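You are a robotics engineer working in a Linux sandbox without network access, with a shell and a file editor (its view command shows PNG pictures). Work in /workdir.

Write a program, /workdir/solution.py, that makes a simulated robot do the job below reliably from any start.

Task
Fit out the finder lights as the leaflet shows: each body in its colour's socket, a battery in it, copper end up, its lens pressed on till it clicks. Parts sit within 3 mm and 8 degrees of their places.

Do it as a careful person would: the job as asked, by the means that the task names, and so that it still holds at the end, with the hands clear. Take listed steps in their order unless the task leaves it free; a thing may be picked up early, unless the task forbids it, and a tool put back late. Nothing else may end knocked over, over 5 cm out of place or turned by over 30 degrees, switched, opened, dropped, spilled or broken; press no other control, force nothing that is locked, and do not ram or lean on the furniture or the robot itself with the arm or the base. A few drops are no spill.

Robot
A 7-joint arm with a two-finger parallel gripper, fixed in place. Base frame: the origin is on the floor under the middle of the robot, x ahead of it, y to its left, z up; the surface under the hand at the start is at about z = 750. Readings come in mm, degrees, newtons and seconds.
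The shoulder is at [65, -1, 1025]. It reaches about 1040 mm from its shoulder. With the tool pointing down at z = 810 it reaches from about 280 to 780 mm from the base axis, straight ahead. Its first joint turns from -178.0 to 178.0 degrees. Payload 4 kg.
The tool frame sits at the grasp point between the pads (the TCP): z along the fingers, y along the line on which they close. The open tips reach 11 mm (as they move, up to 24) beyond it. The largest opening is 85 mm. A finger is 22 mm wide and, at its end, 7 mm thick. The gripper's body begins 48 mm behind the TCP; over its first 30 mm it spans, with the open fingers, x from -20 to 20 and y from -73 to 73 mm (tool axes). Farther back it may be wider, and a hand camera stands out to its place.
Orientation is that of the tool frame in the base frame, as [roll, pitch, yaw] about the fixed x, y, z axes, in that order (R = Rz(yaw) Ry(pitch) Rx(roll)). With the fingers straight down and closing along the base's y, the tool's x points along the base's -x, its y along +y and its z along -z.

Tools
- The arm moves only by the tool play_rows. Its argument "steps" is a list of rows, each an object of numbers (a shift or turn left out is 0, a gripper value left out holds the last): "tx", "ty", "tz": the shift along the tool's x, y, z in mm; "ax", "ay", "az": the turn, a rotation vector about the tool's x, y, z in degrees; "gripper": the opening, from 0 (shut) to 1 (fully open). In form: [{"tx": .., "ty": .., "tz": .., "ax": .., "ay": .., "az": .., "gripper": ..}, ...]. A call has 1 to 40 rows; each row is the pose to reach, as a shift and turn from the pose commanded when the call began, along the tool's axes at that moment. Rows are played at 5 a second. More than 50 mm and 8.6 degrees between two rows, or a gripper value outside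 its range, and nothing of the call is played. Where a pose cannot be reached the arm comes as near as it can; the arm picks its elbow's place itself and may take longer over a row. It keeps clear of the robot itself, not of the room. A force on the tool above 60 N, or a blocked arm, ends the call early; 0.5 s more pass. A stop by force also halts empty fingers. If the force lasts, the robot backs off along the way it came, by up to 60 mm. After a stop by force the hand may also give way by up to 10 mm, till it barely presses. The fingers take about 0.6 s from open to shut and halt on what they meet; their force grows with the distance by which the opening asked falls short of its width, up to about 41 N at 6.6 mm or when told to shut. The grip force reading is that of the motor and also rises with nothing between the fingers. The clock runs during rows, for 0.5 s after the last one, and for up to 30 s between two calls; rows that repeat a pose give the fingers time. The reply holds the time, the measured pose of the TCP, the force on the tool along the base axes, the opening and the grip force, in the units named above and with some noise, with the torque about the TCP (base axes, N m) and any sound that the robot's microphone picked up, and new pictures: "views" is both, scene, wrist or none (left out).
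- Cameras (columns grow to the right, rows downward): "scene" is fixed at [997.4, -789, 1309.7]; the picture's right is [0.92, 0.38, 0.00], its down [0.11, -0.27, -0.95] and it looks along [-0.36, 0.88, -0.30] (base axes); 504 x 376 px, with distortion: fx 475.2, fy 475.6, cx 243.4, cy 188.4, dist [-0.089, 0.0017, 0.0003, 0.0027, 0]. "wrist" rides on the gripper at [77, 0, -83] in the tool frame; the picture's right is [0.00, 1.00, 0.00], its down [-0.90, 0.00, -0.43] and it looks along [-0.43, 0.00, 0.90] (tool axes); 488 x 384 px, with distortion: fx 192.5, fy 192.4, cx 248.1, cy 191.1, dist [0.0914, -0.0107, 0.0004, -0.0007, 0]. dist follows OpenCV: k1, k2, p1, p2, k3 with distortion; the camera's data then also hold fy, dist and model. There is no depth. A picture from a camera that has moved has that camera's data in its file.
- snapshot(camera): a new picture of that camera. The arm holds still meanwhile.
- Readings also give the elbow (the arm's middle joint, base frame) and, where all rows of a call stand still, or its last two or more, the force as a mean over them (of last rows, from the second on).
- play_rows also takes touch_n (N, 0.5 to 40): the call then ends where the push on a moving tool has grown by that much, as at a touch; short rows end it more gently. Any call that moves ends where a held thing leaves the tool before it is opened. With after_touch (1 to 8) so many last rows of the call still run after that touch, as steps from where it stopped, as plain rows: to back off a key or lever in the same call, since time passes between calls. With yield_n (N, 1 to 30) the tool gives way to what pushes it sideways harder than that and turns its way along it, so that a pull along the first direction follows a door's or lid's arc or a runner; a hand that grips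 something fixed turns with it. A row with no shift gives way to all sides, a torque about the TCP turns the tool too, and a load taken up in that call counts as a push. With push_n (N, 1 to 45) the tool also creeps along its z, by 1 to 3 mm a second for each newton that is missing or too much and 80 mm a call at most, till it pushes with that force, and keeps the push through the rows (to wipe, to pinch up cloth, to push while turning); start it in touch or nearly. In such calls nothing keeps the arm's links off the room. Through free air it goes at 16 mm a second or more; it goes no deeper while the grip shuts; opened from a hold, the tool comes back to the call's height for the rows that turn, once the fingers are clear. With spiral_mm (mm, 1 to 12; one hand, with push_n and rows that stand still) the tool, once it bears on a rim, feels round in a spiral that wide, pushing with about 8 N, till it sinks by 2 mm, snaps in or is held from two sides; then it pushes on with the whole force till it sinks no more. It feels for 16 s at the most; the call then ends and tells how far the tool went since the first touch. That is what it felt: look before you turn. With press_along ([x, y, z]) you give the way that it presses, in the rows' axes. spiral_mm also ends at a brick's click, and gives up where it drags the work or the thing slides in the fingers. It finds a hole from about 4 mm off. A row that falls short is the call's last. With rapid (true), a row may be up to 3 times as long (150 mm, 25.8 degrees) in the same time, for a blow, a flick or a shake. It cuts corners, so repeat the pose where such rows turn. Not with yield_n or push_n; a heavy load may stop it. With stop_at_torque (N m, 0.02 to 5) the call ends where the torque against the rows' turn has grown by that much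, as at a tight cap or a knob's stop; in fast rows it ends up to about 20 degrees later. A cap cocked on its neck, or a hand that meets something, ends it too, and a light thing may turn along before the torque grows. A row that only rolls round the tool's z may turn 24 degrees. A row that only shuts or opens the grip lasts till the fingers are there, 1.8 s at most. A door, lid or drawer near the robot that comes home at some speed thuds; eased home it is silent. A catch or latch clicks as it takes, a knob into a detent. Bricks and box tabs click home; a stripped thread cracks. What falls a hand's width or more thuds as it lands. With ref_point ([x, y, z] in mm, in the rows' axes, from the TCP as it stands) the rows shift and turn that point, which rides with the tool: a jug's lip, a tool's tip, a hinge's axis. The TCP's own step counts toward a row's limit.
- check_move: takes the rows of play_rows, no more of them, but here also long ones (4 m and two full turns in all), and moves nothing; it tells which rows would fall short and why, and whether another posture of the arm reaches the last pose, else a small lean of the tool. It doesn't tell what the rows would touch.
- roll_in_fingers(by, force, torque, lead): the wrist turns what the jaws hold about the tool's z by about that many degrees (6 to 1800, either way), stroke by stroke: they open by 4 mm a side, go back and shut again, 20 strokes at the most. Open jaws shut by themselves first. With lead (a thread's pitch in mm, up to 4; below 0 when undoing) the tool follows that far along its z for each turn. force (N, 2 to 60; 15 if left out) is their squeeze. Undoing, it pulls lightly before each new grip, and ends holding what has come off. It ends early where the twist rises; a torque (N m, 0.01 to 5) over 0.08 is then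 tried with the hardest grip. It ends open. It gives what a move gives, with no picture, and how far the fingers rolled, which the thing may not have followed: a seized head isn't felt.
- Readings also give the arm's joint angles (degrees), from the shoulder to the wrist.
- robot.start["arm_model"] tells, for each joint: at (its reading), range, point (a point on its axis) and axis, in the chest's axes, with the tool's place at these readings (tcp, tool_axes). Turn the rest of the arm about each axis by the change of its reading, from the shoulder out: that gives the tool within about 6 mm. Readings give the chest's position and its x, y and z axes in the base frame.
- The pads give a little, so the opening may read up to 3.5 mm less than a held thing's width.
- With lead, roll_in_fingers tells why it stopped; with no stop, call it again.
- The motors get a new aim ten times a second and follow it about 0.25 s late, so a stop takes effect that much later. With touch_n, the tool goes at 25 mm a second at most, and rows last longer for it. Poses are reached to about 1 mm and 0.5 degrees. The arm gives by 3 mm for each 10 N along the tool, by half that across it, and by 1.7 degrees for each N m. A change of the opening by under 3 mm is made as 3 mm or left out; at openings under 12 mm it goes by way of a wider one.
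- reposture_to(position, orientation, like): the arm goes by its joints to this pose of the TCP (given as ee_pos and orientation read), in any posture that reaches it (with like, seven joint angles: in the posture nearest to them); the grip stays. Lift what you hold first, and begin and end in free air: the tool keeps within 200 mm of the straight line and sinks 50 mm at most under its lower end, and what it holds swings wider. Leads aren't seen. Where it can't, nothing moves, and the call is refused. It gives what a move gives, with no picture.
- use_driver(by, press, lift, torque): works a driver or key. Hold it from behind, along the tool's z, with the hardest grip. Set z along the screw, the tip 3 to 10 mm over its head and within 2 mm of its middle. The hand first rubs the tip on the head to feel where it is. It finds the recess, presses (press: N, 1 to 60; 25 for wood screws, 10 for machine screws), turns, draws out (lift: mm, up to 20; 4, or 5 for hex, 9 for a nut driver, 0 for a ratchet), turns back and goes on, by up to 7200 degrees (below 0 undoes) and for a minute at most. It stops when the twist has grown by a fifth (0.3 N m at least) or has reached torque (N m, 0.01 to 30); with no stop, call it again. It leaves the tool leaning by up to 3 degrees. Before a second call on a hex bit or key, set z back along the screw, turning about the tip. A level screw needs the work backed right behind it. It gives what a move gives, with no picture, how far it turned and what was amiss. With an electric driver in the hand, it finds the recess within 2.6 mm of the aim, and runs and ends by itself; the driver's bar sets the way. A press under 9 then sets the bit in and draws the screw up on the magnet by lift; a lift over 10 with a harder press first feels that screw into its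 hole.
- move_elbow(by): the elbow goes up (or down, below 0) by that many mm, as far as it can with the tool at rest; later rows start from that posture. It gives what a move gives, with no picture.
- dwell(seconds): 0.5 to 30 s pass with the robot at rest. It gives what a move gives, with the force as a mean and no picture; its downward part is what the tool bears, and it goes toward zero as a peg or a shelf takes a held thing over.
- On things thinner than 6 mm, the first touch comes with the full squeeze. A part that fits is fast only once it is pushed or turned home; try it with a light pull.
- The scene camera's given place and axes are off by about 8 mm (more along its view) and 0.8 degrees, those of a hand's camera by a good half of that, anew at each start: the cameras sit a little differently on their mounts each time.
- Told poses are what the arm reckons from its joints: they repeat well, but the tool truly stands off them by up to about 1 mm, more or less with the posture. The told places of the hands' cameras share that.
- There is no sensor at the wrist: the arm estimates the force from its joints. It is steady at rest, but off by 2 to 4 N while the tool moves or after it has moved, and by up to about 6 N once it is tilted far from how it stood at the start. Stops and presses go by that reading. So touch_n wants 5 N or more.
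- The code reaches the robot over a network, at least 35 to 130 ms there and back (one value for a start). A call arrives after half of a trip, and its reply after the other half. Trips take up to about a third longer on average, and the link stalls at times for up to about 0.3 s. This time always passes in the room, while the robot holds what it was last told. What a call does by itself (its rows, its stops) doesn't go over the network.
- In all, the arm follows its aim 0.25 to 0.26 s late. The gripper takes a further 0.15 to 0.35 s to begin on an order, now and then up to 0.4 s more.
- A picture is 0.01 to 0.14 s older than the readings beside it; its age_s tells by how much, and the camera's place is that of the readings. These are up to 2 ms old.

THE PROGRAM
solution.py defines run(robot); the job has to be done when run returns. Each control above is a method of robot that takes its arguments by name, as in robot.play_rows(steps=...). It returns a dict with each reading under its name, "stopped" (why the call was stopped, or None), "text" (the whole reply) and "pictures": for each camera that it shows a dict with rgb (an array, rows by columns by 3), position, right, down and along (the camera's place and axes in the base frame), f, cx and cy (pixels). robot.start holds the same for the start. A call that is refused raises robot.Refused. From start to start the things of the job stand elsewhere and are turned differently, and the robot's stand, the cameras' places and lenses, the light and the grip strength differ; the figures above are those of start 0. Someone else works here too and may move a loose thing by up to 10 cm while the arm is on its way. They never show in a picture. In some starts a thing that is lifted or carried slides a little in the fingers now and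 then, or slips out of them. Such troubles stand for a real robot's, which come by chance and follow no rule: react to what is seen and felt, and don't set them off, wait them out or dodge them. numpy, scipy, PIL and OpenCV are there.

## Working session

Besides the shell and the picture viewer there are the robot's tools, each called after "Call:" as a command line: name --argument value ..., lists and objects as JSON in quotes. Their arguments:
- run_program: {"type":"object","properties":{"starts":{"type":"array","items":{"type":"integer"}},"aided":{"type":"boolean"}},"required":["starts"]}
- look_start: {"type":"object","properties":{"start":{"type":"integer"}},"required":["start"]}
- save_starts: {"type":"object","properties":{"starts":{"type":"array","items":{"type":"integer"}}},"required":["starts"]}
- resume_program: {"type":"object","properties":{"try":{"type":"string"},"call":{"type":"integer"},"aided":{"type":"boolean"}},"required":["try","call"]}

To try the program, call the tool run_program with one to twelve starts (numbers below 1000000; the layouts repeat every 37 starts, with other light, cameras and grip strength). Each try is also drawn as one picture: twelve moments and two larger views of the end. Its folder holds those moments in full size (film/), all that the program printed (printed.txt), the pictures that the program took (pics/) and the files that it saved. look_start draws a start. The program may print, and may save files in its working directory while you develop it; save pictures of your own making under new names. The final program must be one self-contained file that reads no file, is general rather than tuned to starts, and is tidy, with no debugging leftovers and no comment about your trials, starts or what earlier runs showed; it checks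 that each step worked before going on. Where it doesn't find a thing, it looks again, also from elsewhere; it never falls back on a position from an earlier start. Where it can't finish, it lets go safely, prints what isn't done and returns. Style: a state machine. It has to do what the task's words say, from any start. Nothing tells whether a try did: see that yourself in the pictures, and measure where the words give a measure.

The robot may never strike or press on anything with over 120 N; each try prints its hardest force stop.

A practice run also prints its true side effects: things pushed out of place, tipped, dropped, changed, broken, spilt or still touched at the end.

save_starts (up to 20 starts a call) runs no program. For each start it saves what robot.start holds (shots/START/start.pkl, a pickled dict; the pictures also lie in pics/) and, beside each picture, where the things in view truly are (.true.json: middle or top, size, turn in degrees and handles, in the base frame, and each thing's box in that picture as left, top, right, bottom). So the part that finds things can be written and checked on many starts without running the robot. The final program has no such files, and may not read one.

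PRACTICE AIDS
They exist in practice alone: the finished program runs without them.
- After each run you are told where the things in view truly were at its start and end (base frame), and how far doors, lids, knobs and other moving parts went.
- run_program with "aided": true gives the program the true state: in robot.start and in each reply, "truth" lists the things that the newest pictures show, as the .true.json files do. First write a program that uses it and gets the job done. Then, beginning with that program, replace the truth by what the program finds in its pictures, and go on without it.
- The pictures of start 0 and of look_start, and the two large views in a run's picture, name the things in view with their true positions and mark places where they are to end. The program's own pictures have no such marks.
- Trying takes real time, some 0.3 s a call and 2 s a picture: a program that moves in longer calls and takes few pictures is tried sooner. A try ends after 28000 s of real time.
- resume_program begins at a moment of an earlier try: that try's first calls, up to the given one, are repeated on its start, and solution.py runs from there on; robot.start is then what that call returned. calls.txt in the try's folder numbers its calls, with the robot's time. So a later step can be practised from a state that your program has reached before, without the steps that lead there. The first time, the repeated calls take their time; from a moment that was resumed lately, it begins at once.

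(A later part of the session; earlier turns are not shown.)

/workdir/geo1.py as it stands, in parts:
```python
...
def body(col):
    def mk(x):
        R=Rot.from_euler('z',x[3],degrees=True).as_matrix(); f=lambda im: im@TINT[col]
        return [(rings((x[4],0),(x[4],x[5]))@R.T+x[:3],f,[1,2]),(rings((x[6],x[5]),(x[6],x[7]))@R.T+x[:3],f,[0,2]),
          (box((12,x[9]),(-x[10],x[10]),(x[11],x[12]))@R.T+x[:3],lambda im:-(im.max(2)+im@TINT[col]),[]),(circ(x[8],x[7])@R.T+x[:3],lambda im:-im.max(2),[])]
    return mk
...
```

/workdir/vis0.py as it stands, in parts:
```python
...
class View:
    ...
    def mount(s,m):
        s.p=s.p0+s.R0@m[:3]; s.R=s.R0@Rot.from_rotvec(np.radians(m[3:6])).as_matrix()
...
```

```bash
cd /workdir; mkdir -p src; cat > src/a_geometry.py <<'E'
"""Fit out the finder lights: bodies into the dock, batteries into the bodies, lenses on top.

Everything is found with the hand camera. Lengths are in mm, angles in degrees, forces in N.
"""
import enum
import itertools
from dataclasses import dataclass

import cv2
import numpy as np
from scipy.optimize import least_squares
from scipy.spatial.transform import Rotation

# ---------------------------------------------------------------------------- the kit

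TABLE_Z = 750.0
COLOURS = ("red", "yellow", "green", "blue", "purple")
STEPS = ("body", "battery", "lens")  # the leaflet's order

# The dock's frame: origin in the middle of its top, x along the sockets, y towards the keyways.
DOCK_SIZE = (250.0, 72.0, 30.0)
SOCKET_X = (-96.0, -48.0, 0.0, 48.0, 96.0)
SOCKET_DEPTH = 18.0
LABEL_SIZE = (29.8, 12.8)
LABEL_Y = -26.5
TRAY_SIZE = (560.0, 210.0)
TRAY_RIM = (8.0, 17.0)  # width, height over the tray's floor
RACK_CELL = (23.0, 19.0, 18.0)  # half length, half width and height of the rack round a battery
RACK_FLOOR = 2.0

# A part's frame: origin in the middle of its foot, z along its axis, x towards a body's clip.
RADIUS = {"body": 12.5, "battery": 7.0, "lens": 13.0}
HEIGHT = {"body": 40.0, "battery": 42.0, "lens": 26.0}
SHOULDER_Z = 35.0
NECK_RADIUS = 10.5
BORE_RADIUS = 7.75
BORE_FLOOR = 3.0
COPPER_Z = 31.5

# Hue range, least saturation, and the mix of red, green and blue that brings the colour out.
PAINT = {
    "red": ((-14, 13), 0.45, (1.0, -0.5, -0.5)),
    "yellow": ((36, 60), 0.50, (0.5, 0.5, -1.0)),
    "green": ((112, 145), 0.45, (-0.6, 1.0, -0.4)),
    "blue": ((208, 238), 0.48, (-0.8, -0.2, 1.0)),
    "purple": ((250, 295), 0.38, (0.4, -1.0, 0.6)),
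    "copper": ((17, 46), 0.38, (1.0, -0.2, -0.8)),
}

UP = np.array([0.0, 0.0, 1.0])


# ---------------------------------------------------------------------------- geometry

def wrap(angle):
    return (angle + 180.0) % 360.0 - 180.0


def heading(vector):
    return float(np.degrees(np.arctan2(vector[1], vector[0])))


def unit(vectors):
    return vectors / (np.linalg.norm(vectors, axis=-1, keepdims=True) + 1e-12)


def turn(rotation_vector):
    return Rotation.from_rotvec(rotation_vector, degrees=True).as_matrix()


class Pose:
    """A rigid placement: origin p and axes R (as columns)."""

    def __init__(self, p=(0.0, 0.0, 0.0), R=None):
        self.p = np.array(p, float)
        self.R = np.eye(3) if R is None else np.array(R, float)

    @classmethod
    def level(cls, p, yaw=0.0):
        return cls(p, turn([0.0, 0.0, yaw]))

    @classmethod
    def tool(cls, p, yaw, lean=0.0, roll=0.0):
        """Fingers down, the camera on the side of yaw, the tips leaning towards that side."""
        return cls(p, Rotation.from_euler("xyz", [180.0 + roll, -lean, yaw], degrees=True).as_matrix())

    def __matmul__(self, other):
        return Pose(self.apply(other.p), self.R @ other.R)

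    def apply(self, points):
        return np.asarray(points, float) @ self.R.T + self.p

    def inverse(self):
        return Pose(-self.R.T @ self.p, self.R.T)

    def moved(self, shift):
        return Pose(self.p + shift, self.R)

    def raised(self, height):
        return self.moved(height * UP)

    def at_height(self, z):
        return self.raised(z - self.p[2])

    def tool_angles(self):
        """Yaw, lean and roll, as Pose.tool takes them."""
        roll, pitch, yaw = Rotation.from_matrix(self.R).as_euler("xyz", degrees=True)
        return np.array([yaw, -pitch, wrap(roll - 180.0)])

    def angle_to(self, other):
        return float(np.degrees(Rotation.from_matrix(self.R.T @ other.R).magnitude()))

    @property
    def yaw(self):
        return heading(self.R[:, 0])

    @property
    def tilt(self):
        return float(np.degrees(np.arccos(np.clip(self.R[2, 2], -1.0, 1.0))))


def rings(*circles, count=40):
    """Points on circles about the z axis, each given as (radius, z)."""
    a = np.arange(count) * 2 * np.pi / count
    return np.vstack([np.c_[r * np.cos(a), r * np.sin(a), np.full(count, z)] for r, z in circles])


def grid(xs, ys, zs):
    return np.array(list(itertools.product(xs, ys, zs)), float)


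def hull(pixels):
    return pixels[cv2.convexHull(pixels.astype(np.float32), returnPoints=False).ravel()]


def inside(polygon, pixels, margin=0.0):
    """Which pixels lie in a convex polygon, grown by a margin."""
    normals = unit(np.roll(polygon, -1, 0) - polygon)[:, ::-1] * [1, -1]
    return (((pixels[:, None] - polygon) * normals).sum(2) < margin).all(1)


def overlap(a, b):
    """Intersection over union of two convex polygons."""
    a, b = a.astype(np.float32), b.astype(np.float32)
    both = cv2.intersectConvexConvex(a, b)[0]
    return both / (cv2.contourArea(a) + cv2.contourArea(b) - both + 1e-6)


def centroid(polygon):
    m = cv2.moments(polygon.astype(np.float32))
    return np.array([m["m10"], m["m01"]]) / m["m00"] if m["m00"] else polygon.mean(0)


def tip_reach(gap):
    """How far the finger tips stand beyond the TCP at an opening."""
    return float(np.sqrt(57.0 ** 2 - (gap / 2 - 6.5) ** 2) - 33.7)


def finger_solids(gap):
    """Convex point clouds of the fingers and their links, in the tool's frame."""
    y, tip = gap / 2, tip_reach(gap)
    finger = np.vstack([grid((-11, 11), (y, y + 7), (tip - 37, tip)),
                        grid((-8, 8), (y + 7, y + 14), (tip - 40, tip - 7))])
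    links = np.vstack([grid((-19, 19), (y - 1, y + 16), (tip - 38,)),
                       grid((-13, 13), (y + 36,), (tip - 45,)),
                       grid((-20, 20), (y - 1, 85), (-60,))])
    return [solid * [1, side, 1] for solid in (finger, links) for side in (1, -1)]


_DOME = np.linspace(0.0, np.pi / 2, 7)
CLIP = grid((12.0, 17.3), (-4.0, 4.0), (6.5, 33.3))
BARREL = rings((RADIUS["body"], 0.0), (RADIUS["body"], SHOULDER_Z))
NECK = rings((NECK_RADIUS, SHOULDER_Z), (NECK_RADIUS, HEIGHT["body"]))
BORE = rings((BORE_RADIUS, HEIGHT["body"]))
CELL = rings((RADIUS["battery"], 0.0), (RADIUS["battery"], HEIGHT["battery"]))
COPPER = rings((RADIUS["battery"], COPPER_Z), (RADIUS["battery"], HEIGHT["battery"]))
COPPER_END = rings((RADIUS["battery"], HEIGHT["battery"]))
CAP = rings((RADIUS["lens"], 0.0), *zip(2.0 + 11.0 * np.cos(_DOME), 17.0 + 10.0 * np.sin(_DOME)))
SOLID = {"body": np.vstack([BARREL, NECK]), "battery": CELL, "lens": CAP}
PAINTED = {**SOLID, "battery": COPPER}


@dataclass(eq=False)
class Part:
    kind: str
    colour: str
    pose: Pose
    score: float = 0.0

    @property
    def name(self):
        return self.kind if self.kind == "battery" else f"{self.colour} {self.kind}"

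    @property
    def middle(self):
        return self.pose.apply(UP * HEIGHT[self.kind] / 2)

    def at(self, pose):
        return Part(self.kind, self.colour, pose, self.score)


E
cat > src/b_vision.py <<'E'
# ---------------------------------------------------------------------------- pictures

class View:
    """A picture of the hand camera, with the camera's place and what the hand hides in it."""

    PALM_ROW = 0.86  # below this share of its height the picture shows the palm
    TINT_BIAS = 0.4  # px by which a round part's colour fades short of its outline

    def __init__(self, picture, tool, gap, mount):
        self.rgb = picture["rgb"].astype(np.float32)
        u, _, vt = np.linalg.svd(np.column_stack([picture[k] for k in ("right", "down", "along")]))
        self.told = Pose(picture["position"], u @ vt)
        self.focal = np.array([picture["f"], picture.get("fy", picture["f"])])
        self.centre = np.array([picture["cx"], picture["cy"]])
        self.dist = np.array(picture.get("dist", np.zeros(5)), float)
        self.tool, self.gap = tool, gap
        self.hsv = cv2.cvtColor(cv2.GaussianBlur(self.rgb, (0, 0), 0.8) / 255, cv2.COLOR_RGB2HSV)
        self.value = self.rgb.max(2)
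        self.correct(mount)

    def correct(self, mount):
        """Apply the camera's offset on its mount: a shift and a rotation vector."""
        self.camera = self.told @ Pose(mount[:3], turn(mount[3:]))

    def project(self, points):
        q = (np.asarray(points, float) - self.camera.p) @ self.camera.R
        x, y = (np.clip(q[..., i] / np.maximum(q[..., 2], 1e-3), -2.2, 2.2) for i in (0, 1))
        k1, k2, p1, p2, k3 = self.dist
        r2 = x * x + y * y
        q2 = np.minimum(r2, 3.0)
        k = 1 + q2 * (k1 + q2 * (k2 + q2 * k3))
        bent = [x * k + 2 * p1 * x * y + p2 * (r2 + 2 * x * x), y * k + 2 * p2 * x * y + p1 * (r2 + 2 * y * y)]
        return np.stack(bent, -1) * self.focal + self.centre

    def on_plane(self, pixels, z):
        """Where the rays of pixels meet a level plane."""
        flat = (np.asarray(pixels, float).reshape(-1, 1, 2) - self.centre) / self.focal
        xy = cv2.undistortPoints(flat, np.eye(3), self.dist).reshape(-1, 2)
        rays = np.c_[xy, np.ones(len(xy))] @ self.camera.R.T
        points = self.camera.p + rays * ((z - self.camera.p[2]) / np.minimum(rays[:, 2], -1e-3))[:, None]
        return points.reshape(np.shape(pixels)[:-1] + (3,))

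    def outline(self, points):
        return hull(self.project(points))

    def shows(self, pixels, margin=1.5):
        """Which pixels are in the picture and not behind the hand."""
        rows, columns = self.value.shape
        free = (pixels > 4).all(1) & (pixels[:, 0] < columns - 5) & (pixels[:, 1] < rows * self.PALM_ROW)
        for solid in finger_solids(self.gap):
            free &= ~inside(self.outline(self.tool.apply(solid)), pixels, margin)
        return free

    def tint(self, colour):
        return self.rgb @ np.array(PAINT[colour][2], np.float32)

    def painted(self, colour):
        (low, high), saturation, _ = PAINT[colour]
        h, s, v = cv2.split(self.hsv)
        return (((h - low) % 360 <= high - low) & (s > saturation) & (s * v > 0.045)).astype(np.uint8)

    def blobs(self, colour, least=12):
        """Convex outlines of the patches of a colour."""
        mask = cv2.morphologyEx(self.painted(colour), cv2.MORPH_CLOSE, np.ones((3, 3), np.uint8))
        found = cv2.findContours(mask, cv2.RETR_EXTERNAL, cv2.CHAIN_APPROX_SIMPLE)[0]
        corners = grid((-0.4, 0.4), (-0.4, 0.4), (0,))[:, :2]
        outlines = [hull((c.reshape(-1, 1, 2) + corners).reshape(-1, 2)) for c in found if len(c) > 3]
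        return [o for o in outlines if cv2.contourArea(o.astype(np.float32)) >= least]


def sample(image, pixels):
    table = np.asarray(pixels, np.float32).reshape(len(pixels), -1, 2)
    values = cv2.remap(image, table[..., 0], table[..., 1], cv2.INTER_LINEAR, borderMode=cv2.BORDER_REPLICATE)
    return values.reshape(np.shape(pixels)[:-1] + image.shape[2:])


@dataclass
class Edges:
    """Points of a model, each with the line in the picture on which it should lie."""
    view: View
    points: np.ndarray
    pixels: np.ndarray
    normals: np.ndarray
    sought: int

    def misses(self, pose):
        return ((self.view.project(pose.apply(self.points)) - self.pixels) * self.normals).sum(1)


def find_edges(view, image, points, pixels, normals, reach, least, bias=0.0):
    """Look along each normal, by up to reach px, for the steepest fall of the image."""
    if not len(points):
        return Edges(view, points, pixels, normals, 0)
    steps = np.arange(-reach - 2.5, reach + 2.51, 0.5)
    lines = pixels[:, None] + steps[:, None] * normals[:, None]
    along = (normals[:, ::-1] * [1, -1])[:, None]
    profiles = sum(sample(image, lines + side * along) for side in (-1, 0, 1)) / 3
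    falls, steps = profiles[:, :-2] - profiles[:, 2:], steps[1:-1]
    window = np.argmax(falls[:, 4:-4], 1)[:, None] + np.arange(9)
    falls = np.take_along_axis(falls, window, 1)
    weights = np.maximum(falls - 0.35 * falls[:, 4:5], 0) + 1e-9
    offsets = (weights * steps[window]).sum(1) / weights.sum(1) + bias
    good = falls[:, 4] > least
    return Edges(view, points[good], (pixels + offsets[:, None] * normals)[good], normals[good], len(points))


def contour(view, pose, cloud):
    """Evenly spaced points of a convex cloud's outline: model points, pixels, outward normals."""
    pixels = view.project(pose.apply(cloud))
    order = cv2.convexHull(pixels.astype(np.float32), returnPoints=False).ravel()
    sides = np.roll(pixels[order], -1, 0) - pixels[order]
    ends = np.r_[0.0, np.cumsum(np.linalg.norm(sides, axis=1))]
    marks = np.arange(0.5, ends[-1], 1.5)
    k = np.searchsorted(ends, marks) - 1
    share = ((marks - ends[k]) / (ends[k + 1] - ends[k]))[:, None]
    points = cloud[order[k]] * (1 - share) + cloud[np.roll(order, -1)[k]] * share
    return points, view.project(pose.apply(points)), unit(sides[k])[:, ::-1] * [1, -1]


def agreement(edges, pose):
    """The share of the edge points in sight that the pictures bear out."""
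    hits = sum(int((np.abs(e.misses(pose)) < 1.0).sum()) for e in edges)
    return hits / max(sum(e.sought for e in edges), 20)


# ---------------------------------------------------------------------------- the dock

def rectangle(x, y, width, depth, spacing):
    """Points along a level rectangle's sides, and their outward directions."""
    points, outward = [], []
    for side in (-1, 1):
        for a in np.arange(-width / 2 + 2, width / 2 - 1.9, spacing):
            points.append([x + a, y + side * depth / 2, 0])
            outward.append([0, side, 0])
        for a in np.arange(-depth / 2 + 2, depth / 2 - 1.9, spacing):
            points.append([x + side * width / 2, y + a, 0])
            outward.append([side, 0, 0])
    return np.array(points, float), np.array(outward, float)


def dock_edges(view, dock, reach, covers=()):
    """The edges of the labels and of the dock's top; all go from white to darker."""
    labels = [rectangle(x, LABEL_Y, *LABEL_SIZE, 2.8) for x in SOCKET_X]
    rim = rectangle(0, 0, *DOCK_SIZE[:2], 6.0)
    points = np.vstack([p for p, _ in labels] + [rim[0]])
    darker = np.vstack([-d for _, d in labels] + [rim[1]])
    pixels = view.project(dock.apply(points))
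    along = unit(view.project(dock.apply(points + 0.1 * np.cross(darker, UP))) - pixels)
    normals = along[:, ::-1] * [1, -1]
    normals *= np.sign(((view.project(dock.apply(points + 0.1 * darker)) - pixels) * normals).sum(1))[:, None]
    free = view.shows(pixels, 3.0)
    for cloud in covers:
        free &= ~inside(view.outline(cloud), pixels, 3.0)
    return find_edges(view, view.rgb.min(2), points[free], pixels[free], normals[free], reach, 6.0)


def fit_dock(views, dock, reaches, covers=(), mount=None):
    """Fit the dock's place; with a mount given, the camera's offset as well.

    Returns the dock, the mount and how well the pictures agree.
    """
    x = np.r_[dock.p, dock.yaw, [] if mount is None else mount]
    start, spread = x.copy(), np.array([30, 30, 8, 10, 8, 8, 8, 1, 1, 1])[:len(x)]

    def place(x):
        for view in views if mount is not None else ():
            view.correct(x[4:])
        return Pose.level(x[:3], x[3])

    def misses(x):
        pose = place(x)
        return np.concatenate([e.misses(pose) for e in edges] + [(x - start) / spread])

    for reach in reaches:
        edges = [dock_edges(view, place(x), reach, covers) for view in views]
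        x = least_squares(misses, x, loss="cauchy", f_scale=max(0.3, reach / 5), x_scale="jac").x
    return place(x), x[4:], agreement(edges, place(x))


def read_labels(view, z):
    """Coloured patches of a label's size, as (colour, place) on the plane at height z."""
    labels = []
    for colour in COLOURS:
        for blob in view.blobs(colour):
            flat = view.on_plane(blob, z)[:, :2].astype(np.float32)
            short, long = sorted(cv2.minAreaRect(flat)[1])
            if 20 < long < 40 and 6 < short < 19:
                labels.append((colour, centroid(flat)))
    return labels


def find_dock(view, z):
    """Find the row of five labels. Returns the dock and its sockets' colours, or None."""
    labels = read_labels(view, z)
    best, best_score = None, 0.55
    for (_, a), (_, b) in itertools.permutations(labels, 2):
        if abs(np.linalg.norm(b - a) / (SOCKET_X[-1] - SOCKET_X[0]) - 1) > 0.15:
            continue
        row = [min(labels, key=lambda label: np.linalg.norm(label[1] - spot)) for spot in np.linspace(a, b, 5)]
        colours = [colour for colour, _ in row]
        if len(set(colours)) < 5 or np.abs(np.array([p for _, p in row]) - np.linspace(a, b, 5)).max() > 8:
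            continue
        guess = Pose.level([*(a + b) / 2, z], heading(b - a)) @ Pose([0, -LABEL_Y, 0])
        dock, _, score = fit_dock([view], guess, (5, 3, 2))
        if score > best_score:
            best, best_score = (dock, colours), score
    return best


def find_tray(views, dock):
    """The middle of the grey tray round the dock, in the dock's frame."""
    step, length, width = 2.0, *TRAY_SIZE
    xs, ys = np.arange(-length, length, step), np.arange(-width, width, step)
    points = dock.apply(grid(xs, ys, (TRAY_RIM[1] - DOCK_SIZE[2],)))
    total, count = np.zeros(len(points)), np.zeros(len(points))
    for view in views:
        pixels = view.project(points)
        seen = view.shows(pixels)
        saturation = sample(view.hsv[..., 1].copy(), pixels.reshape(len(xs), -1, 2)).ravel()
        total += seen * np.where(saturation < 0.25, 1.0, -1.5)
        count += seen
    grey = (total / np.maximum(count, 1)).reshape(len(xs), len(ys))
    score = cv2.blur(grey, (int(width / step), int(length / step)))
    score[np.abs(xs) > (length - DOCK_SIZE[0]) / 2] = -np.inf
    score[:, np.abs(ys) > (width - DOCK_SIZE[1]) / 2] = -np.inf
    i, j = np.unravel_index(np.argmax(score), score.shape)
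    return np.array([xs[i], ys[j]])


# ---------------------------------------------------------------------------- the parts

def part_edges(view, part, reach, covers=(), above=-1.0, shaft=False):
    """A part's edges in a picture, but for those behind the covers or lower on it than above."""
    pose, tint = part.pose, view.tint(part.colour)
    hidden = [view.outline(cloud) for cloud in covers]

    def seek(cloud, image, behind=(), least=3.0, bias=0.0, inward=False):
        points, pixels, normals = contour(view, pose, cloud)
        free = view.shows(pixels) & (points[:, 2] > above)
        for polygon in hidden + [view.outline(pose.apply(other)) for other in behind]:
            free &= ~inside(polygon, pixels, 1.5)
        normals = -normals if inward else normals
        return find_edges(view, image, points[free], pixels[free], normals[free], reach, least, bias)

    if part.kind == "lens":
        return [seek(CAP, tint, bias=View.TINT_BIAS)]
    if part.kind == "battery":
        edges = [seek(COPPER, tint, bias=View.TINT_BIAS / 2)]
        if shaft:
            edges.append(seek(CELL, view.value, behind=[COPPER], inward=True))
        return edges
    edges = [seek(BARREL, tint, behind=[NECK, CLIP], bias=View.TINT_BIAS),
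             seek(NECK, tint, behind=[BARREL, CLIP], bias=View.TINT_BIAS)]
    eye = pose.inverse().apply(view.camera.p)
    if unit(eye - UP * HEIGHT["body"])[2] > 0.3:
        edges.append(seek(BORE, view.value, inward=True))
    edges.append(seek(CLIP, view.value + tint, behind=[] if eye[0] > RADIUS["body"] else [BARREL],
                      least=5.0, inward=True))
    return edges


def fit_part(views, part, spread, axes=np.eye(3), pivot=0.0, reaches=(4, 2, 1.5), **options):
    """Move a part's model onto its edges.

    spread tells how far it may be off along and about the given axes; it turns about the point
    of its axis at height pivot. Returns the part, its score being the pictures' agreement.
    """
    spread, centre = np.array(spread, float), part.pose.apply(UP * pivot)

    def place(x):
        shift, rotation = axes @ (x[:3] * spread[:3]), turn(axes @ (x[3:] * spread[3:]))
        return Pose(centre + shift + rotation @ (part.pose.p - centre), rotation @ part.pose.R)

    def misses(x):
        pose = place(x)
        errors = np.concatenate([e.misses(pose) for e in edges])
        scale = max(0.4, reach / 4)
        return np.r_[np.sign(errors) * scale * np.sqrt(np.log1p((errors / scale) ** 2)), x]

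    x = np.zeros(6)
    for reach in reaches:
        edges = [e for view in views for e in part_edges(view, part.at(place(x)), reach, **options)]
        x = least_squares(misses, x, method="lm", max_nfev=200).x
    return Part(part.kind, part.colour, place(x), agreement(edges, place(x)))


def match_blob(view, blob, part):
    """Slide a part over its plane till it covers a blob; its score is their overlap."""
    cloud, pose = PAINTED[part.kind], part.pose
    z = pose.apply(cloud)[:, 2].mean()
    goal = view.on_plane(centroid(blob), z)
    pose = pose.moved(goal - pose.apply(cloud).mean(0))
    pose = pose.moved(goal - view.on_plane(centroid(view.outline(pose.apply(cloud))), z))
    return Part(part.kind, part.colour, pose, overlap(blob, view.outline(pose.apply(cloud))))


def find_clip(views, body):
    """Turn a body about its axis till its clip lies on what is black in the pictures."""
    heights = np.linspace(12, 32, 6)
    faces = [(grid((17.3,), (-2.5, 0, 2.5), heights), (1, 0, 0)),
             (grid((14, 16), (4,), heights), (0, 1, 0)), (grid((14, 16), (-4,), heights), (0, -1, 0)),
             (grid((14, 16), (-2.5, 0, 2.5), (33.3,)), (0, 0, 1))]
    points = np.vstack([p for p, _ in faces])
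    normals = np.vstack([np.tile(n, (len(p), 1)) for p, n in faces])
    poses = [body.pose @ Pose.level((0, 0, 0), a) for a in range(0, 360, 5)]
    scores = np.zeros(len(poses))
    for view in views:
        halo = view.project(body.pose.apply(rings((26.0, 30.0))))
        level = np.percentile(sample(view.value, halo), 60)
        black = np.clip(2.5 - 4.0 * (view.value + 2 * np.abs(view.tint(body.colour))) / level, -1, 1)
        barrel = view.outline(body.pose.apply(BARREL))
        pixels = np.array([view.project(pose.apply(points)) for pose in poses])
        flat = pixels.reshape(-1, 2)
        seen = view.shows(flat).reshape(len(poses), -1)
        overlaid = inside(barrel, flat, 1.0).reshape(len(poses), -1)
        for k, pose in enumerate(poses):
            sight = unit(pose.inverse().apply(view.camera.p) - points)
            in_front = (sight * normals).sum(1) * (seen[k] & ~(overlaid[k] & (sight[:, 0] < 0)))
            scores[k] += (np.maximum(in_front, 0) * sample(black, pixels[k])).sum()
    return body.at(poses[int(np.argmax(scores))])


E
cat > t1.py <<'E'
import pickle,time,sys
exec(open('src/a_geometry.py').read()+open('src/b_vision.py').read())
def load(run,i): return pickle.load(open(f'{run}/snap{i:02d}.pkl','rb'))
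def mk(d,M=np.zeros(6)): return View(d['pictures']['wrist'],Pose(d['ee_pos'],Rotation.from_euler('xyz',d['orientation'],degrees=True).as_matrix()),d['finger_gap'],M)
np.set_printoptions(precision=2,suppress=True,linewidth=200)
if __name__=='__main__':
    r='runs/006_start5'
    V=[mk(load(r,i)) for i in range(42)]
    t=time.time(); dock,cols=find_dock(V[0],784); print(dock.p,dock.yaw,cols,time.time()-t)
    t=time.time(); dock,M,sc=fit_dock(V[:8],dock,(14,10,5,2,1.5),mount=np.zeros(6)); print(dock.p,dock.yaw,M,sc,time.time()-t)
    for v in V: v.correct(M)
    t=time.time(); print('tray',find_tray([V[0],V[12],V[32]],dock),time.time()-t)
    for i in (0,1,2,5,19,20):
        d,_,sc=fit_dock([V[i]],dock,(3,1.5)); print(i,d.p,d.yaw,sc)
    fl=dock.p[2]-30
    for i in (0,5,12,13,14,24,32):
        v=V[i]; t=time.time()
        for c in PAINT:
            for b in v.blobs(c,30):
                H=[match_blob(v,b,Part(k,c,Pose([0,0,fl+(2 if k=='battery' else 0)]))) for k in (('battery',) if c=='copper' else ('body','lens'))]
                p=max(H,key=lambda p:p.score)
                if p.score<.6: continue
                s=p.score
                if p.kind=='body': p=find_clip([v],p)
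                q=fit_part([v],p,[5,5,.3,.1,.1,15])
                print(i,p.name,[round(h.score,2) for h in H],p.pose.p,round(p.pose.yaw),'->',q.pose.p,round(q.pose.yaw,1),round(q.score,2),v.shows(b).all())
        print(time.time()-t)
    T=[]
    for i in (5,8,9,11):
        v=V[i]; im=np.clip(v.rgb[...,::-1]*2.5,0,255).astype(np.uint8).copy()
        for s in finger_solids(v.gap): cv2.polylines(im,[v.outline(v.tool.apply(s)).astype(np.int32)],True,(255,255,0))
        T.append(im[150:])
    cv2.imwrite('v/a.png',cv2.resize(np.vstack([np.hstack(T[:2]),np.hstack(T[2:])]),None,fx=1.6,fy=1.6))
E
python3 t1.py
```

```text
Traceback (most recent call last):
  File "/workdir/t1.py", line 9, in <module>
    t=time.time(); dock,cols=find_dock(V[0],784); print(dock.p,dock.yaw,cols,time.time()-t)
                   ^^^^^^^^^
TypeError: cannot unpack non-iterable NoneType object
```

View /workdir/v/a.png

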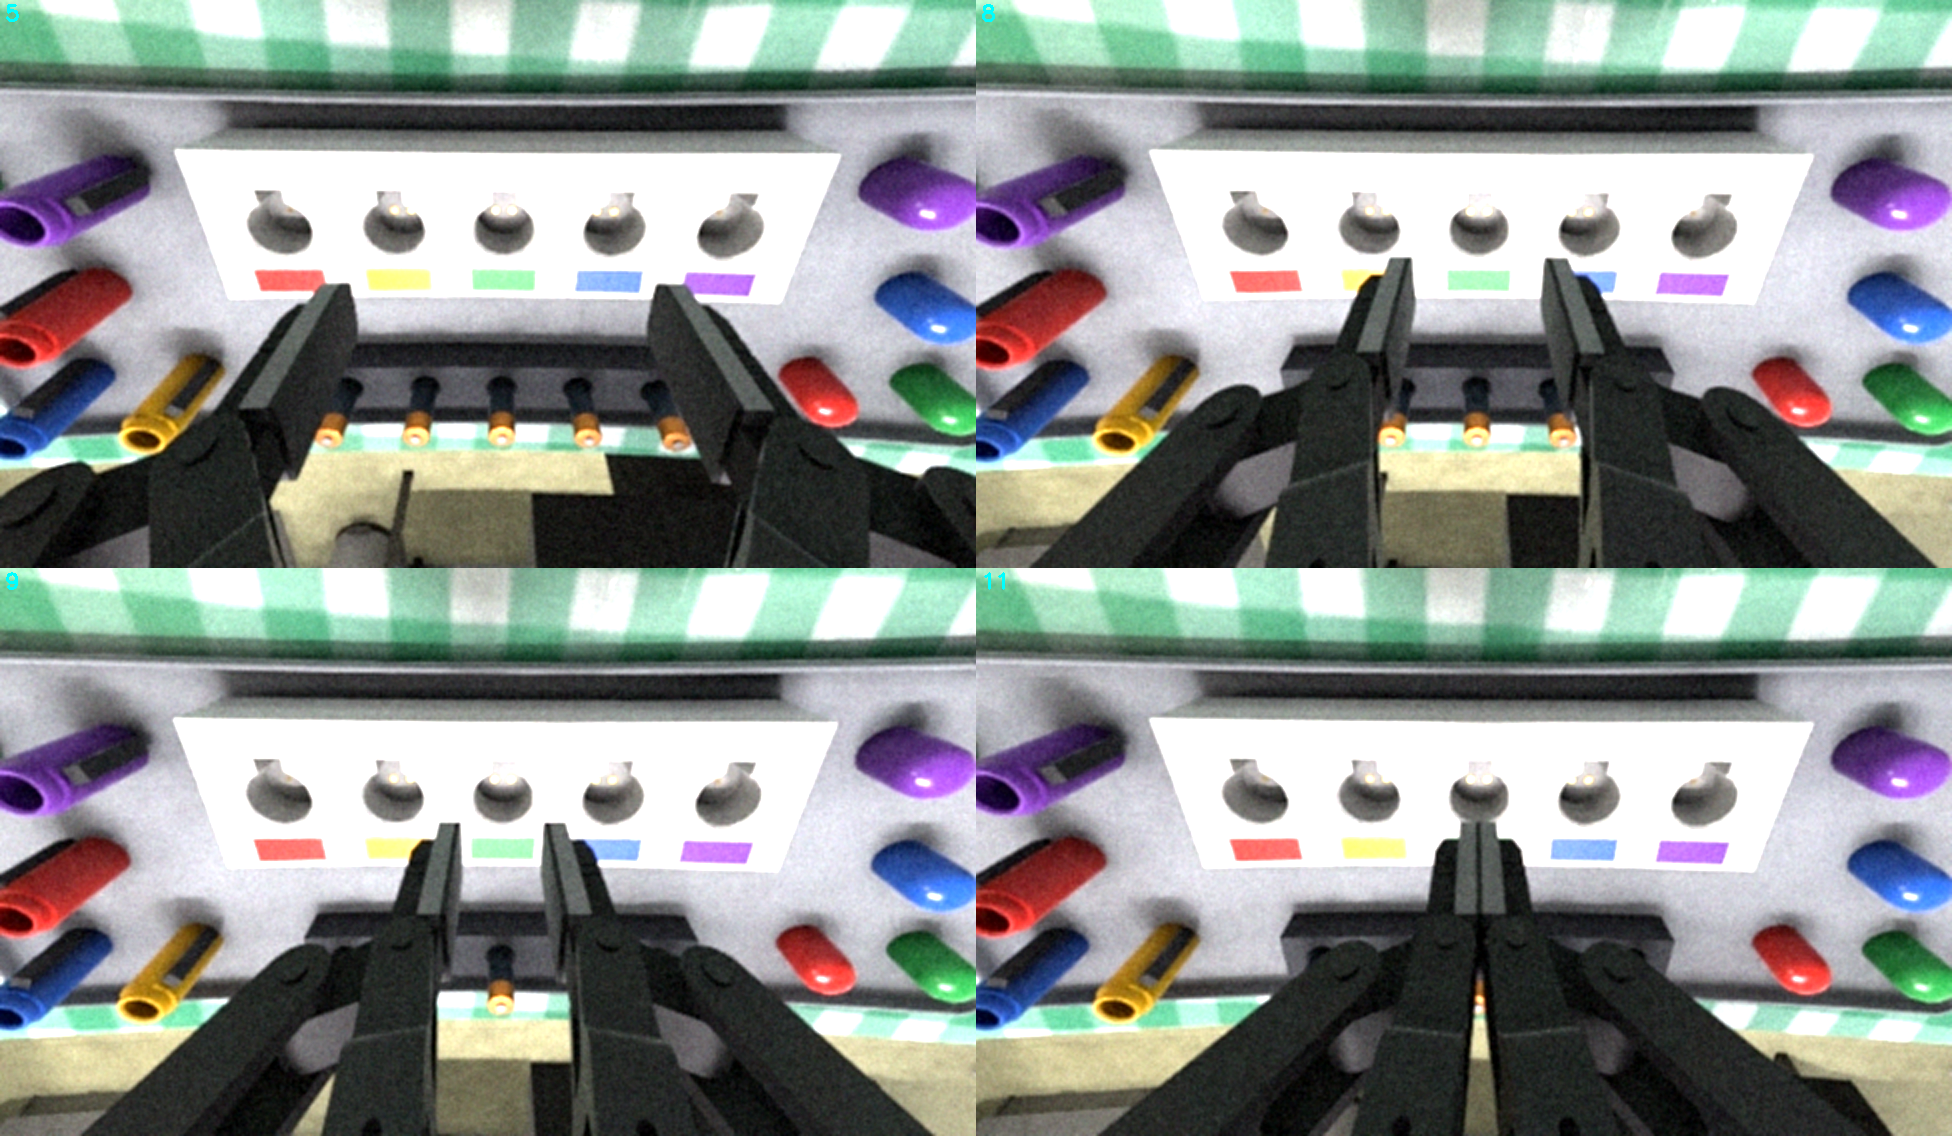

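```bash
cd /workdir; python3 - <<'E'
from t1 import *
r='runs/006_start5'
M=np.array([-0.6,-6.28,4.06,0.1,-0.35,0.16]); dock=Pose.level([553,248.85,783.75],-90.4)
for i in (0,2,3,7):
    v=mk(load(r,i),M)
    print(i,[sample(v.hsv,v.project(dock.apply([[x,LABEL_Y,0]])))[0].round(2).tolist() for x in SOCKET_X][::2], sample(v.rgb,v.project(dock.apply([[24,-20,0]]))))
    print(read_labels(v,784))
v=mk(load(r,0),M)
h=v.hsv[5:40,100:400].reshape(-1,3); k=h[:,1]>.35; print(np.percentile(h[k],[1,10,50,90,99],axis=0))
E
```

```text
0 [[0.6000000238418579, 0.6399999856948853, 0.550000011920929], [130.52999877929688, 0.3499999940395355, 0.4399999976158142], [272.3500061035156, 0.5099999904632568, 0.4399999976158142]] [[155.97 152.49 154.15]]
[('red', array([527.33, 345.13])), ('yellow', array([526.92, 297.67])), ('blue', array([526.29, 200.38])), ('purple', array([525.96, 153.33]))]
2 [[2.4100000858306885, 0.6800000071525574, 0.4699999988079071], [129.25999450683594, 0.4300000071525574, 0.3199999928474426], [272.4800109863281, 0.5600000023841858, 0.36000001430511475]] [[106.06 104.06 104.2 ]]
[('red', array([515.19, 420.25])), ('red', array([526.88, 346.24])), ('yellow', array([526.74, 294.62])), ('blue', array([526.25, 204.47])), ('purple', array([526.02, 151.83]))]
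3 [[0.6600000262260437, 0.5400000214576721, 0.6100000143051147], [131.35000610351562, 0.4699999988079071, 0.44999998807907104], [273.5899963378906, 0.6100000143051147, 0.4099999964237213]] [[152.52 149.51 148.94]]
[('red', array([527.44, 345.39])), ('yellow', array([527.07, 297.28])), ('green', array([526.82, 245.66])), ('blue', array([526.2 , 201.32])), ('purple', array([525.68, 152.76]))]
7 [[140.16000366210938, 0.09000000357627869, 0.09000000357627869], [131.85000610351562, 0.5899999737739563, 0.3499999940395355], [272.4700012207031, 0.5699999928474426, 0.3700000047683716]] [[128.63 126.92 124.68]]
[('red', array([790.23, 421.7 ])), ('yellow', array([526.83, 296.39])), ('green', array([526.62, 248.36])), ('blue', array([526.18, 200.78])), ('purple', array([525.83, 152.97]))]
[[142.71   0.35   0.19]
 [144.76   0.38   0.2 ]
 [146.79   0.46   0.25]
 [148.74   0.5    0.28]
 [149.95   0.52   0.3 ]]
```

```bash
cd /workdir; python3 - <<'E'
s=open('src/b_vision.py').read()
s=s.replace('''    def painted(self, colour):
        (low, high), saturation, _ = PAINT[colour]
        h, s, v = cv2.split(self.hsv)
        return (((h - low) % 360 <= high - low) & (s > saturation) & (s * v > 0.045)).astype(np.uint8)

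    def blobs(self, colour, least=12):
        """Convex outlines of the patches of a colour."""
        mask = cv2.morphologyEx(self.painted(colour), cv2.MORPH_CLOSE, np.ones((3, 3), np.uint8))''','''    def painted(self, colour, pale=1.0):
        (low, high), saturation, _ = PAINT[colour]
        h, s, v = cv2.split(self.hsv)
        return (((h - low) % 360 <= high - low) & (s > pale * saturation) & (s * v > 0.045)).astype(np.uint8)

    def blobs(self, colour, least=12, pale=1.0):
        """Convex outlines of the patches of a colour."""
        mask = cv2.morphologyEx(self.painted(colour, pale), cv2.MORPH_CLOSE, np.ones((3, 3), np.uint8))''')
s=s.replace("for blob in view.blobs(colour):\n            flat","for blob in view.blobs(colour, pale=0.62):\n            flat")
open('src/b_vision.py','w').write(s)
E
python3 t1.py
```

```text
[548.8  246.89 790.39] -90.26891706351046 ['red', 'yellow', 'green', 'blue', 'purple'] 0.11562561988830566
[552.98 248.78 783.52] -90.26995371170825 [-0.88 -6.14  4.26  0.18 -0.26  0.02] 1.0 0.5507266521453857
tray [ -2. -48.] 0.508960485458374
0 [553.08 248.95 783.49] -90.28637331274138 1.0
1 [552.84 248.83 783.42] -90.27290986364588 1.0
2 [552.97 248.66 783.52] -90.2001705835078 1.0
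5 [552.85 248.62 783.34] -90.3173543230413 1.0
19 [552.87 248.87 783.61] -90.30529590528575 0.8808290155440415
20 [552.91 248.89 783.57] -90.35725212258475 0.8470588235294118
0 red lens [0.63, 0.94] [436.65  70.78 753.52] 0 -> [437.05  71.1  753.53] -0.6 1.0 True
0 red body [0.92, 0.66] [501.82 457.57 753.52] 20 -> [501.47 457.75 753.54] 29.3 0.93 True
0 yellow body [0.9, 0.69] [438.28 428.77 753.52] -50 -> [438.65 428.27 753.55] -49.3 0.9 True
0 yellow lens [0.54, 0.79] [561.85  14.04 753.52] 0 -> [561.65  10.66 753.56] -0.3 1.0 False
0 green lens [0.57, 0.88] [437.08  10.83 753.52] 0 -> [436.98  10.73 753.54] -0.2 1.0 True
0 green lens [0.69, 0.81] [561.11 492.28 753.52] 0 -> [563.37 488.06 753.5 ] 8.8 0.79 False
0 blue body [0.77, 0.7] [436.08 489.95 753.52] -15 -> [438.7  488.52 753.48] -19.7 0.87 True
0 blue lens [0.62, 0.93] [499.6   41.01 753.52] 0 -> [499.25  40.65 753.51] 6.0 0.99 True
0 purple lens [0.64, 0.93] [562.06  70.86 753.52] 0 -> [561.86  70.7  753.51] 4.0 1.0 True
0 purple body [0.87, 0.75] [563.03 427.78 753.52] -75 -> [563.39 427.07 753.48] -74.1 0.82 True
0 battery [0.75] [438.47 161.03 755.52] 0 -> [436.62 159.85 755.53] -2.6 0.85 False
0 battery [0.74] [439.12 205.42 755.52] 0 -> [437.38 205.46 755.52] 16.7 0.93 True
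0 battery [0.75] [438.74 249.76 755.52] 0 -> [438.13 249.69 755.52] 10.2 0.76 True
0 battery [0.74] [439.34 293.92 755.52] 0 -> [438.14 293.9  755.52] 12.6 0.79 True
0 battery [0.77] [440.11 337.13 755.52] 0 -> [437.82 338.97 755.53] -4.1 0.9 False
0.689582109451294
5 red lens [0.62, 0.96] [436.77  70.87 753.52] 0 -> [437.6   71.08 753.52] 0.2 1.0 False
5 red body [0.88, 0.66] [502.56 455.29 753.52] 25 -> [501.14 457.38 753.55] 35.6 0.96 False
5 yellow body [0.91, 0.62] [437.62 428.65 753.52] -50 -> [438.43 428.1  753.52] -50.6 0.84 False
5 green lens [0.53, 0.85] [437.86  12.28 753.52] 0 -> [436.99  10.62 753.56] -2.4 1.0 False
5 green lens [0.53, 0.65] [658.67 278.51 753.52] 0 -> [659.88 276.56 753.52] -0.3 0.01 True
5 blue body [0.73, 0.68] [436.95 487.2  753.52] -15 -> [438.75 488.03 753.54] -20.4 0.82 False
5 blue lens [0.58, 0.92] [499.93  41.64 753.52] 0 -> [499.61  40.67 753.57] -2.1 1.0 False
5 purple lens [0.6, 0.93] [562.14  71.23 753.52] 0 -> [561.83  70.62 753.54] -0.5 1.0 False
5 purple body [0.87, 0.72] [563.33 425.44 753.52] -70 -> [563.27 426.73 753.52] -74.5 0.76 False
5 battery [0.78] [438.84 160.73 755.52] 0 -> [438.29 160.44 755.52] 2.0 0.72 False
5 battery [0.82] [438.99 205.38 755.52] 0 -> [437.66 205.06 755.51] 25.1 1.0 True
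5 battery [0.82] [439.71 337.68 755.52] 0 -> [439.68 337.85 755.51] -2.9 0.69 False
5 battery [0.77] [439.5  249.51 755.52] 0 -> [437.29 249.38 755.52] -27.5 1.0 True
5 battery [0.82] [439.51 293.16 755.52] 0 -> [438.26 293.52 755.51] -25.6 1.0 True
0.7207868099212646
12 red body [0.82, 0.8] [501.05 456.67 753.52] 35 -> [501.04 456.82 753.51] 34.7 0.97 True
12 yellow body [0.92, 0.66] [438.39 426.79 753.52] -40 -> [438.44 426.75 753.51] -51.6 0.94 True
12 green body [0.93, 0.91] [563.55 486.37 753.52] 80 -> [563.44 486.73 753.45] 79.7 0.96 True
12 blue lens [0.63, 0.64] [430.31 488.93 753.52] 0 -> [423.14 486.37 753.55] 0.2 0.61 False
12 purple body [0.92, 0.77] [563.38 426.   753.52] 15 -> [563.08 426.72 753.51] 2.5 0.74 True
12 battery [0.84] [528.71 310.07 755.52] 0 -> [528.37 310.04 755.51] 7.8 0.59 True
0.5370762348175049
13 red body [0.83, 0.77] [501.22 456.86 753.52] 35 -> [500.92 456.99 753.53] 34.2 0.94 True
13 yellow body [0.92, 0.65] [438.58 426.95 753.52] -40 -> [438.22 426.82 753.46] -50.9 0.96 True
13 green body [0.94, 0.86] [563.4  486.31 753.52] -55 -> [563.37 486.89 753.53] -53.2 0.73 True
13 purple body [0.92, 0.74] [563.27 426.47 753.52] -75 -> [563.12 426.99 753.41] -75.6 0.91 True
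13 battery [0.8] [529.   312.4  755.52] 0 -> [527.73 311.02 755.52] 2.9 0.53 False
0.4608924388885498
14 red body [0.93, 0.74] [501.99 456.95 753.52] 15 -> [501.24 457.02 753.49] 31.3 0.99 True
14 red lens [0.49, 0.6] [523.14 338.45 753.52] 0 -> [523.96 339.36 753.51] -3.9 0.14 False
14 yellow body [0.82, 0.69] [437.29 428.54 753.52] -55 -> [438.86 427.31 753.43] -50.1 0.94 True
14 green body [0.8, 0.76] [564.36 487.01 753.52] 45 -> [563.55 486.7  753.49] 41.8 0.83 True
14 blue body [0.65, 0.64] [437.77 490.15 753.52] -25 -> [439.22 487.64 753.52] -20.5 0.68 False
14 purple body [0.88, 0.84] [563.76 428.15 753.52] -75 -> [563.29 426.58 753.55] -76.2 0.84 True
0.5488317012786865
24 yellow body [0.93, 0.72] [438.7  427.51 753.52] -50 -> [439.3  427.01 753.51] -49.7 0.96 True
24 blue body [0.87, 0.69] [437.95 487.99 753.52] -20 -> [439.42 487.14 753.42] -21.2 0.83 True
24 battery [0.87] [438.15 204.08 755.52] 0 -> [438.35 204.63 755.5 ] -20.2 0.76 True
24 battery [0.9] [438.25 248.34 755.52] 0 -> [438.24 248.37 755.5 ] -25.2 1.0 True
24 battery [0.92] [437.9  292.52 755.52] 0 -> [438.51 292.65 755.51] 22.4 0.89 True
24 battery [0.94] [438.15 336.91 755.52] 0 -> [438.65 336.89 755.51] 14.5 0.77 True
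0.35941219329833984
32 red lens [0.7, 0.94] [438.03  71.31 753.52] 0 -> [438.06  71.26 753.54] 0.3 1.0 True
32 yellow lens [0.57, 0.72] [558.82  11.38 753.52] 0 -> [562.    10.67 753.54] 7.7 1.0 False
32 green lens [0.62, 0.87] [438.05  10.97 753.52] 0 -> [437.9   11.1  753.51] 4.7 1.0 True
32 blue lens [0.75, 0.91] [500.24  40.8  753.52] 0 -> [500.18  40.76 753.5 ] -7.9 1.0 True
32 purple lens [0.63, 0.75] [559.47  70.66 753.52] 0 -> [562.28  70.59 753.51] 0.9 0.96 False
32 battery [0.85] [439.13 249.73 755.52] 0 -> [438.5  250.94 755.52] 11.7 0.83 False
32 battery [0.9] [438.55 161.61 755.52] 0 -> [438.52 161.56 755.51] 21.2 1.0 True
32 battery [0.89] [439.   205.61 755.52] 0 -> [438.97 205.05 755.5 ] 20.8 0.8 True
0.24363374710083008
```

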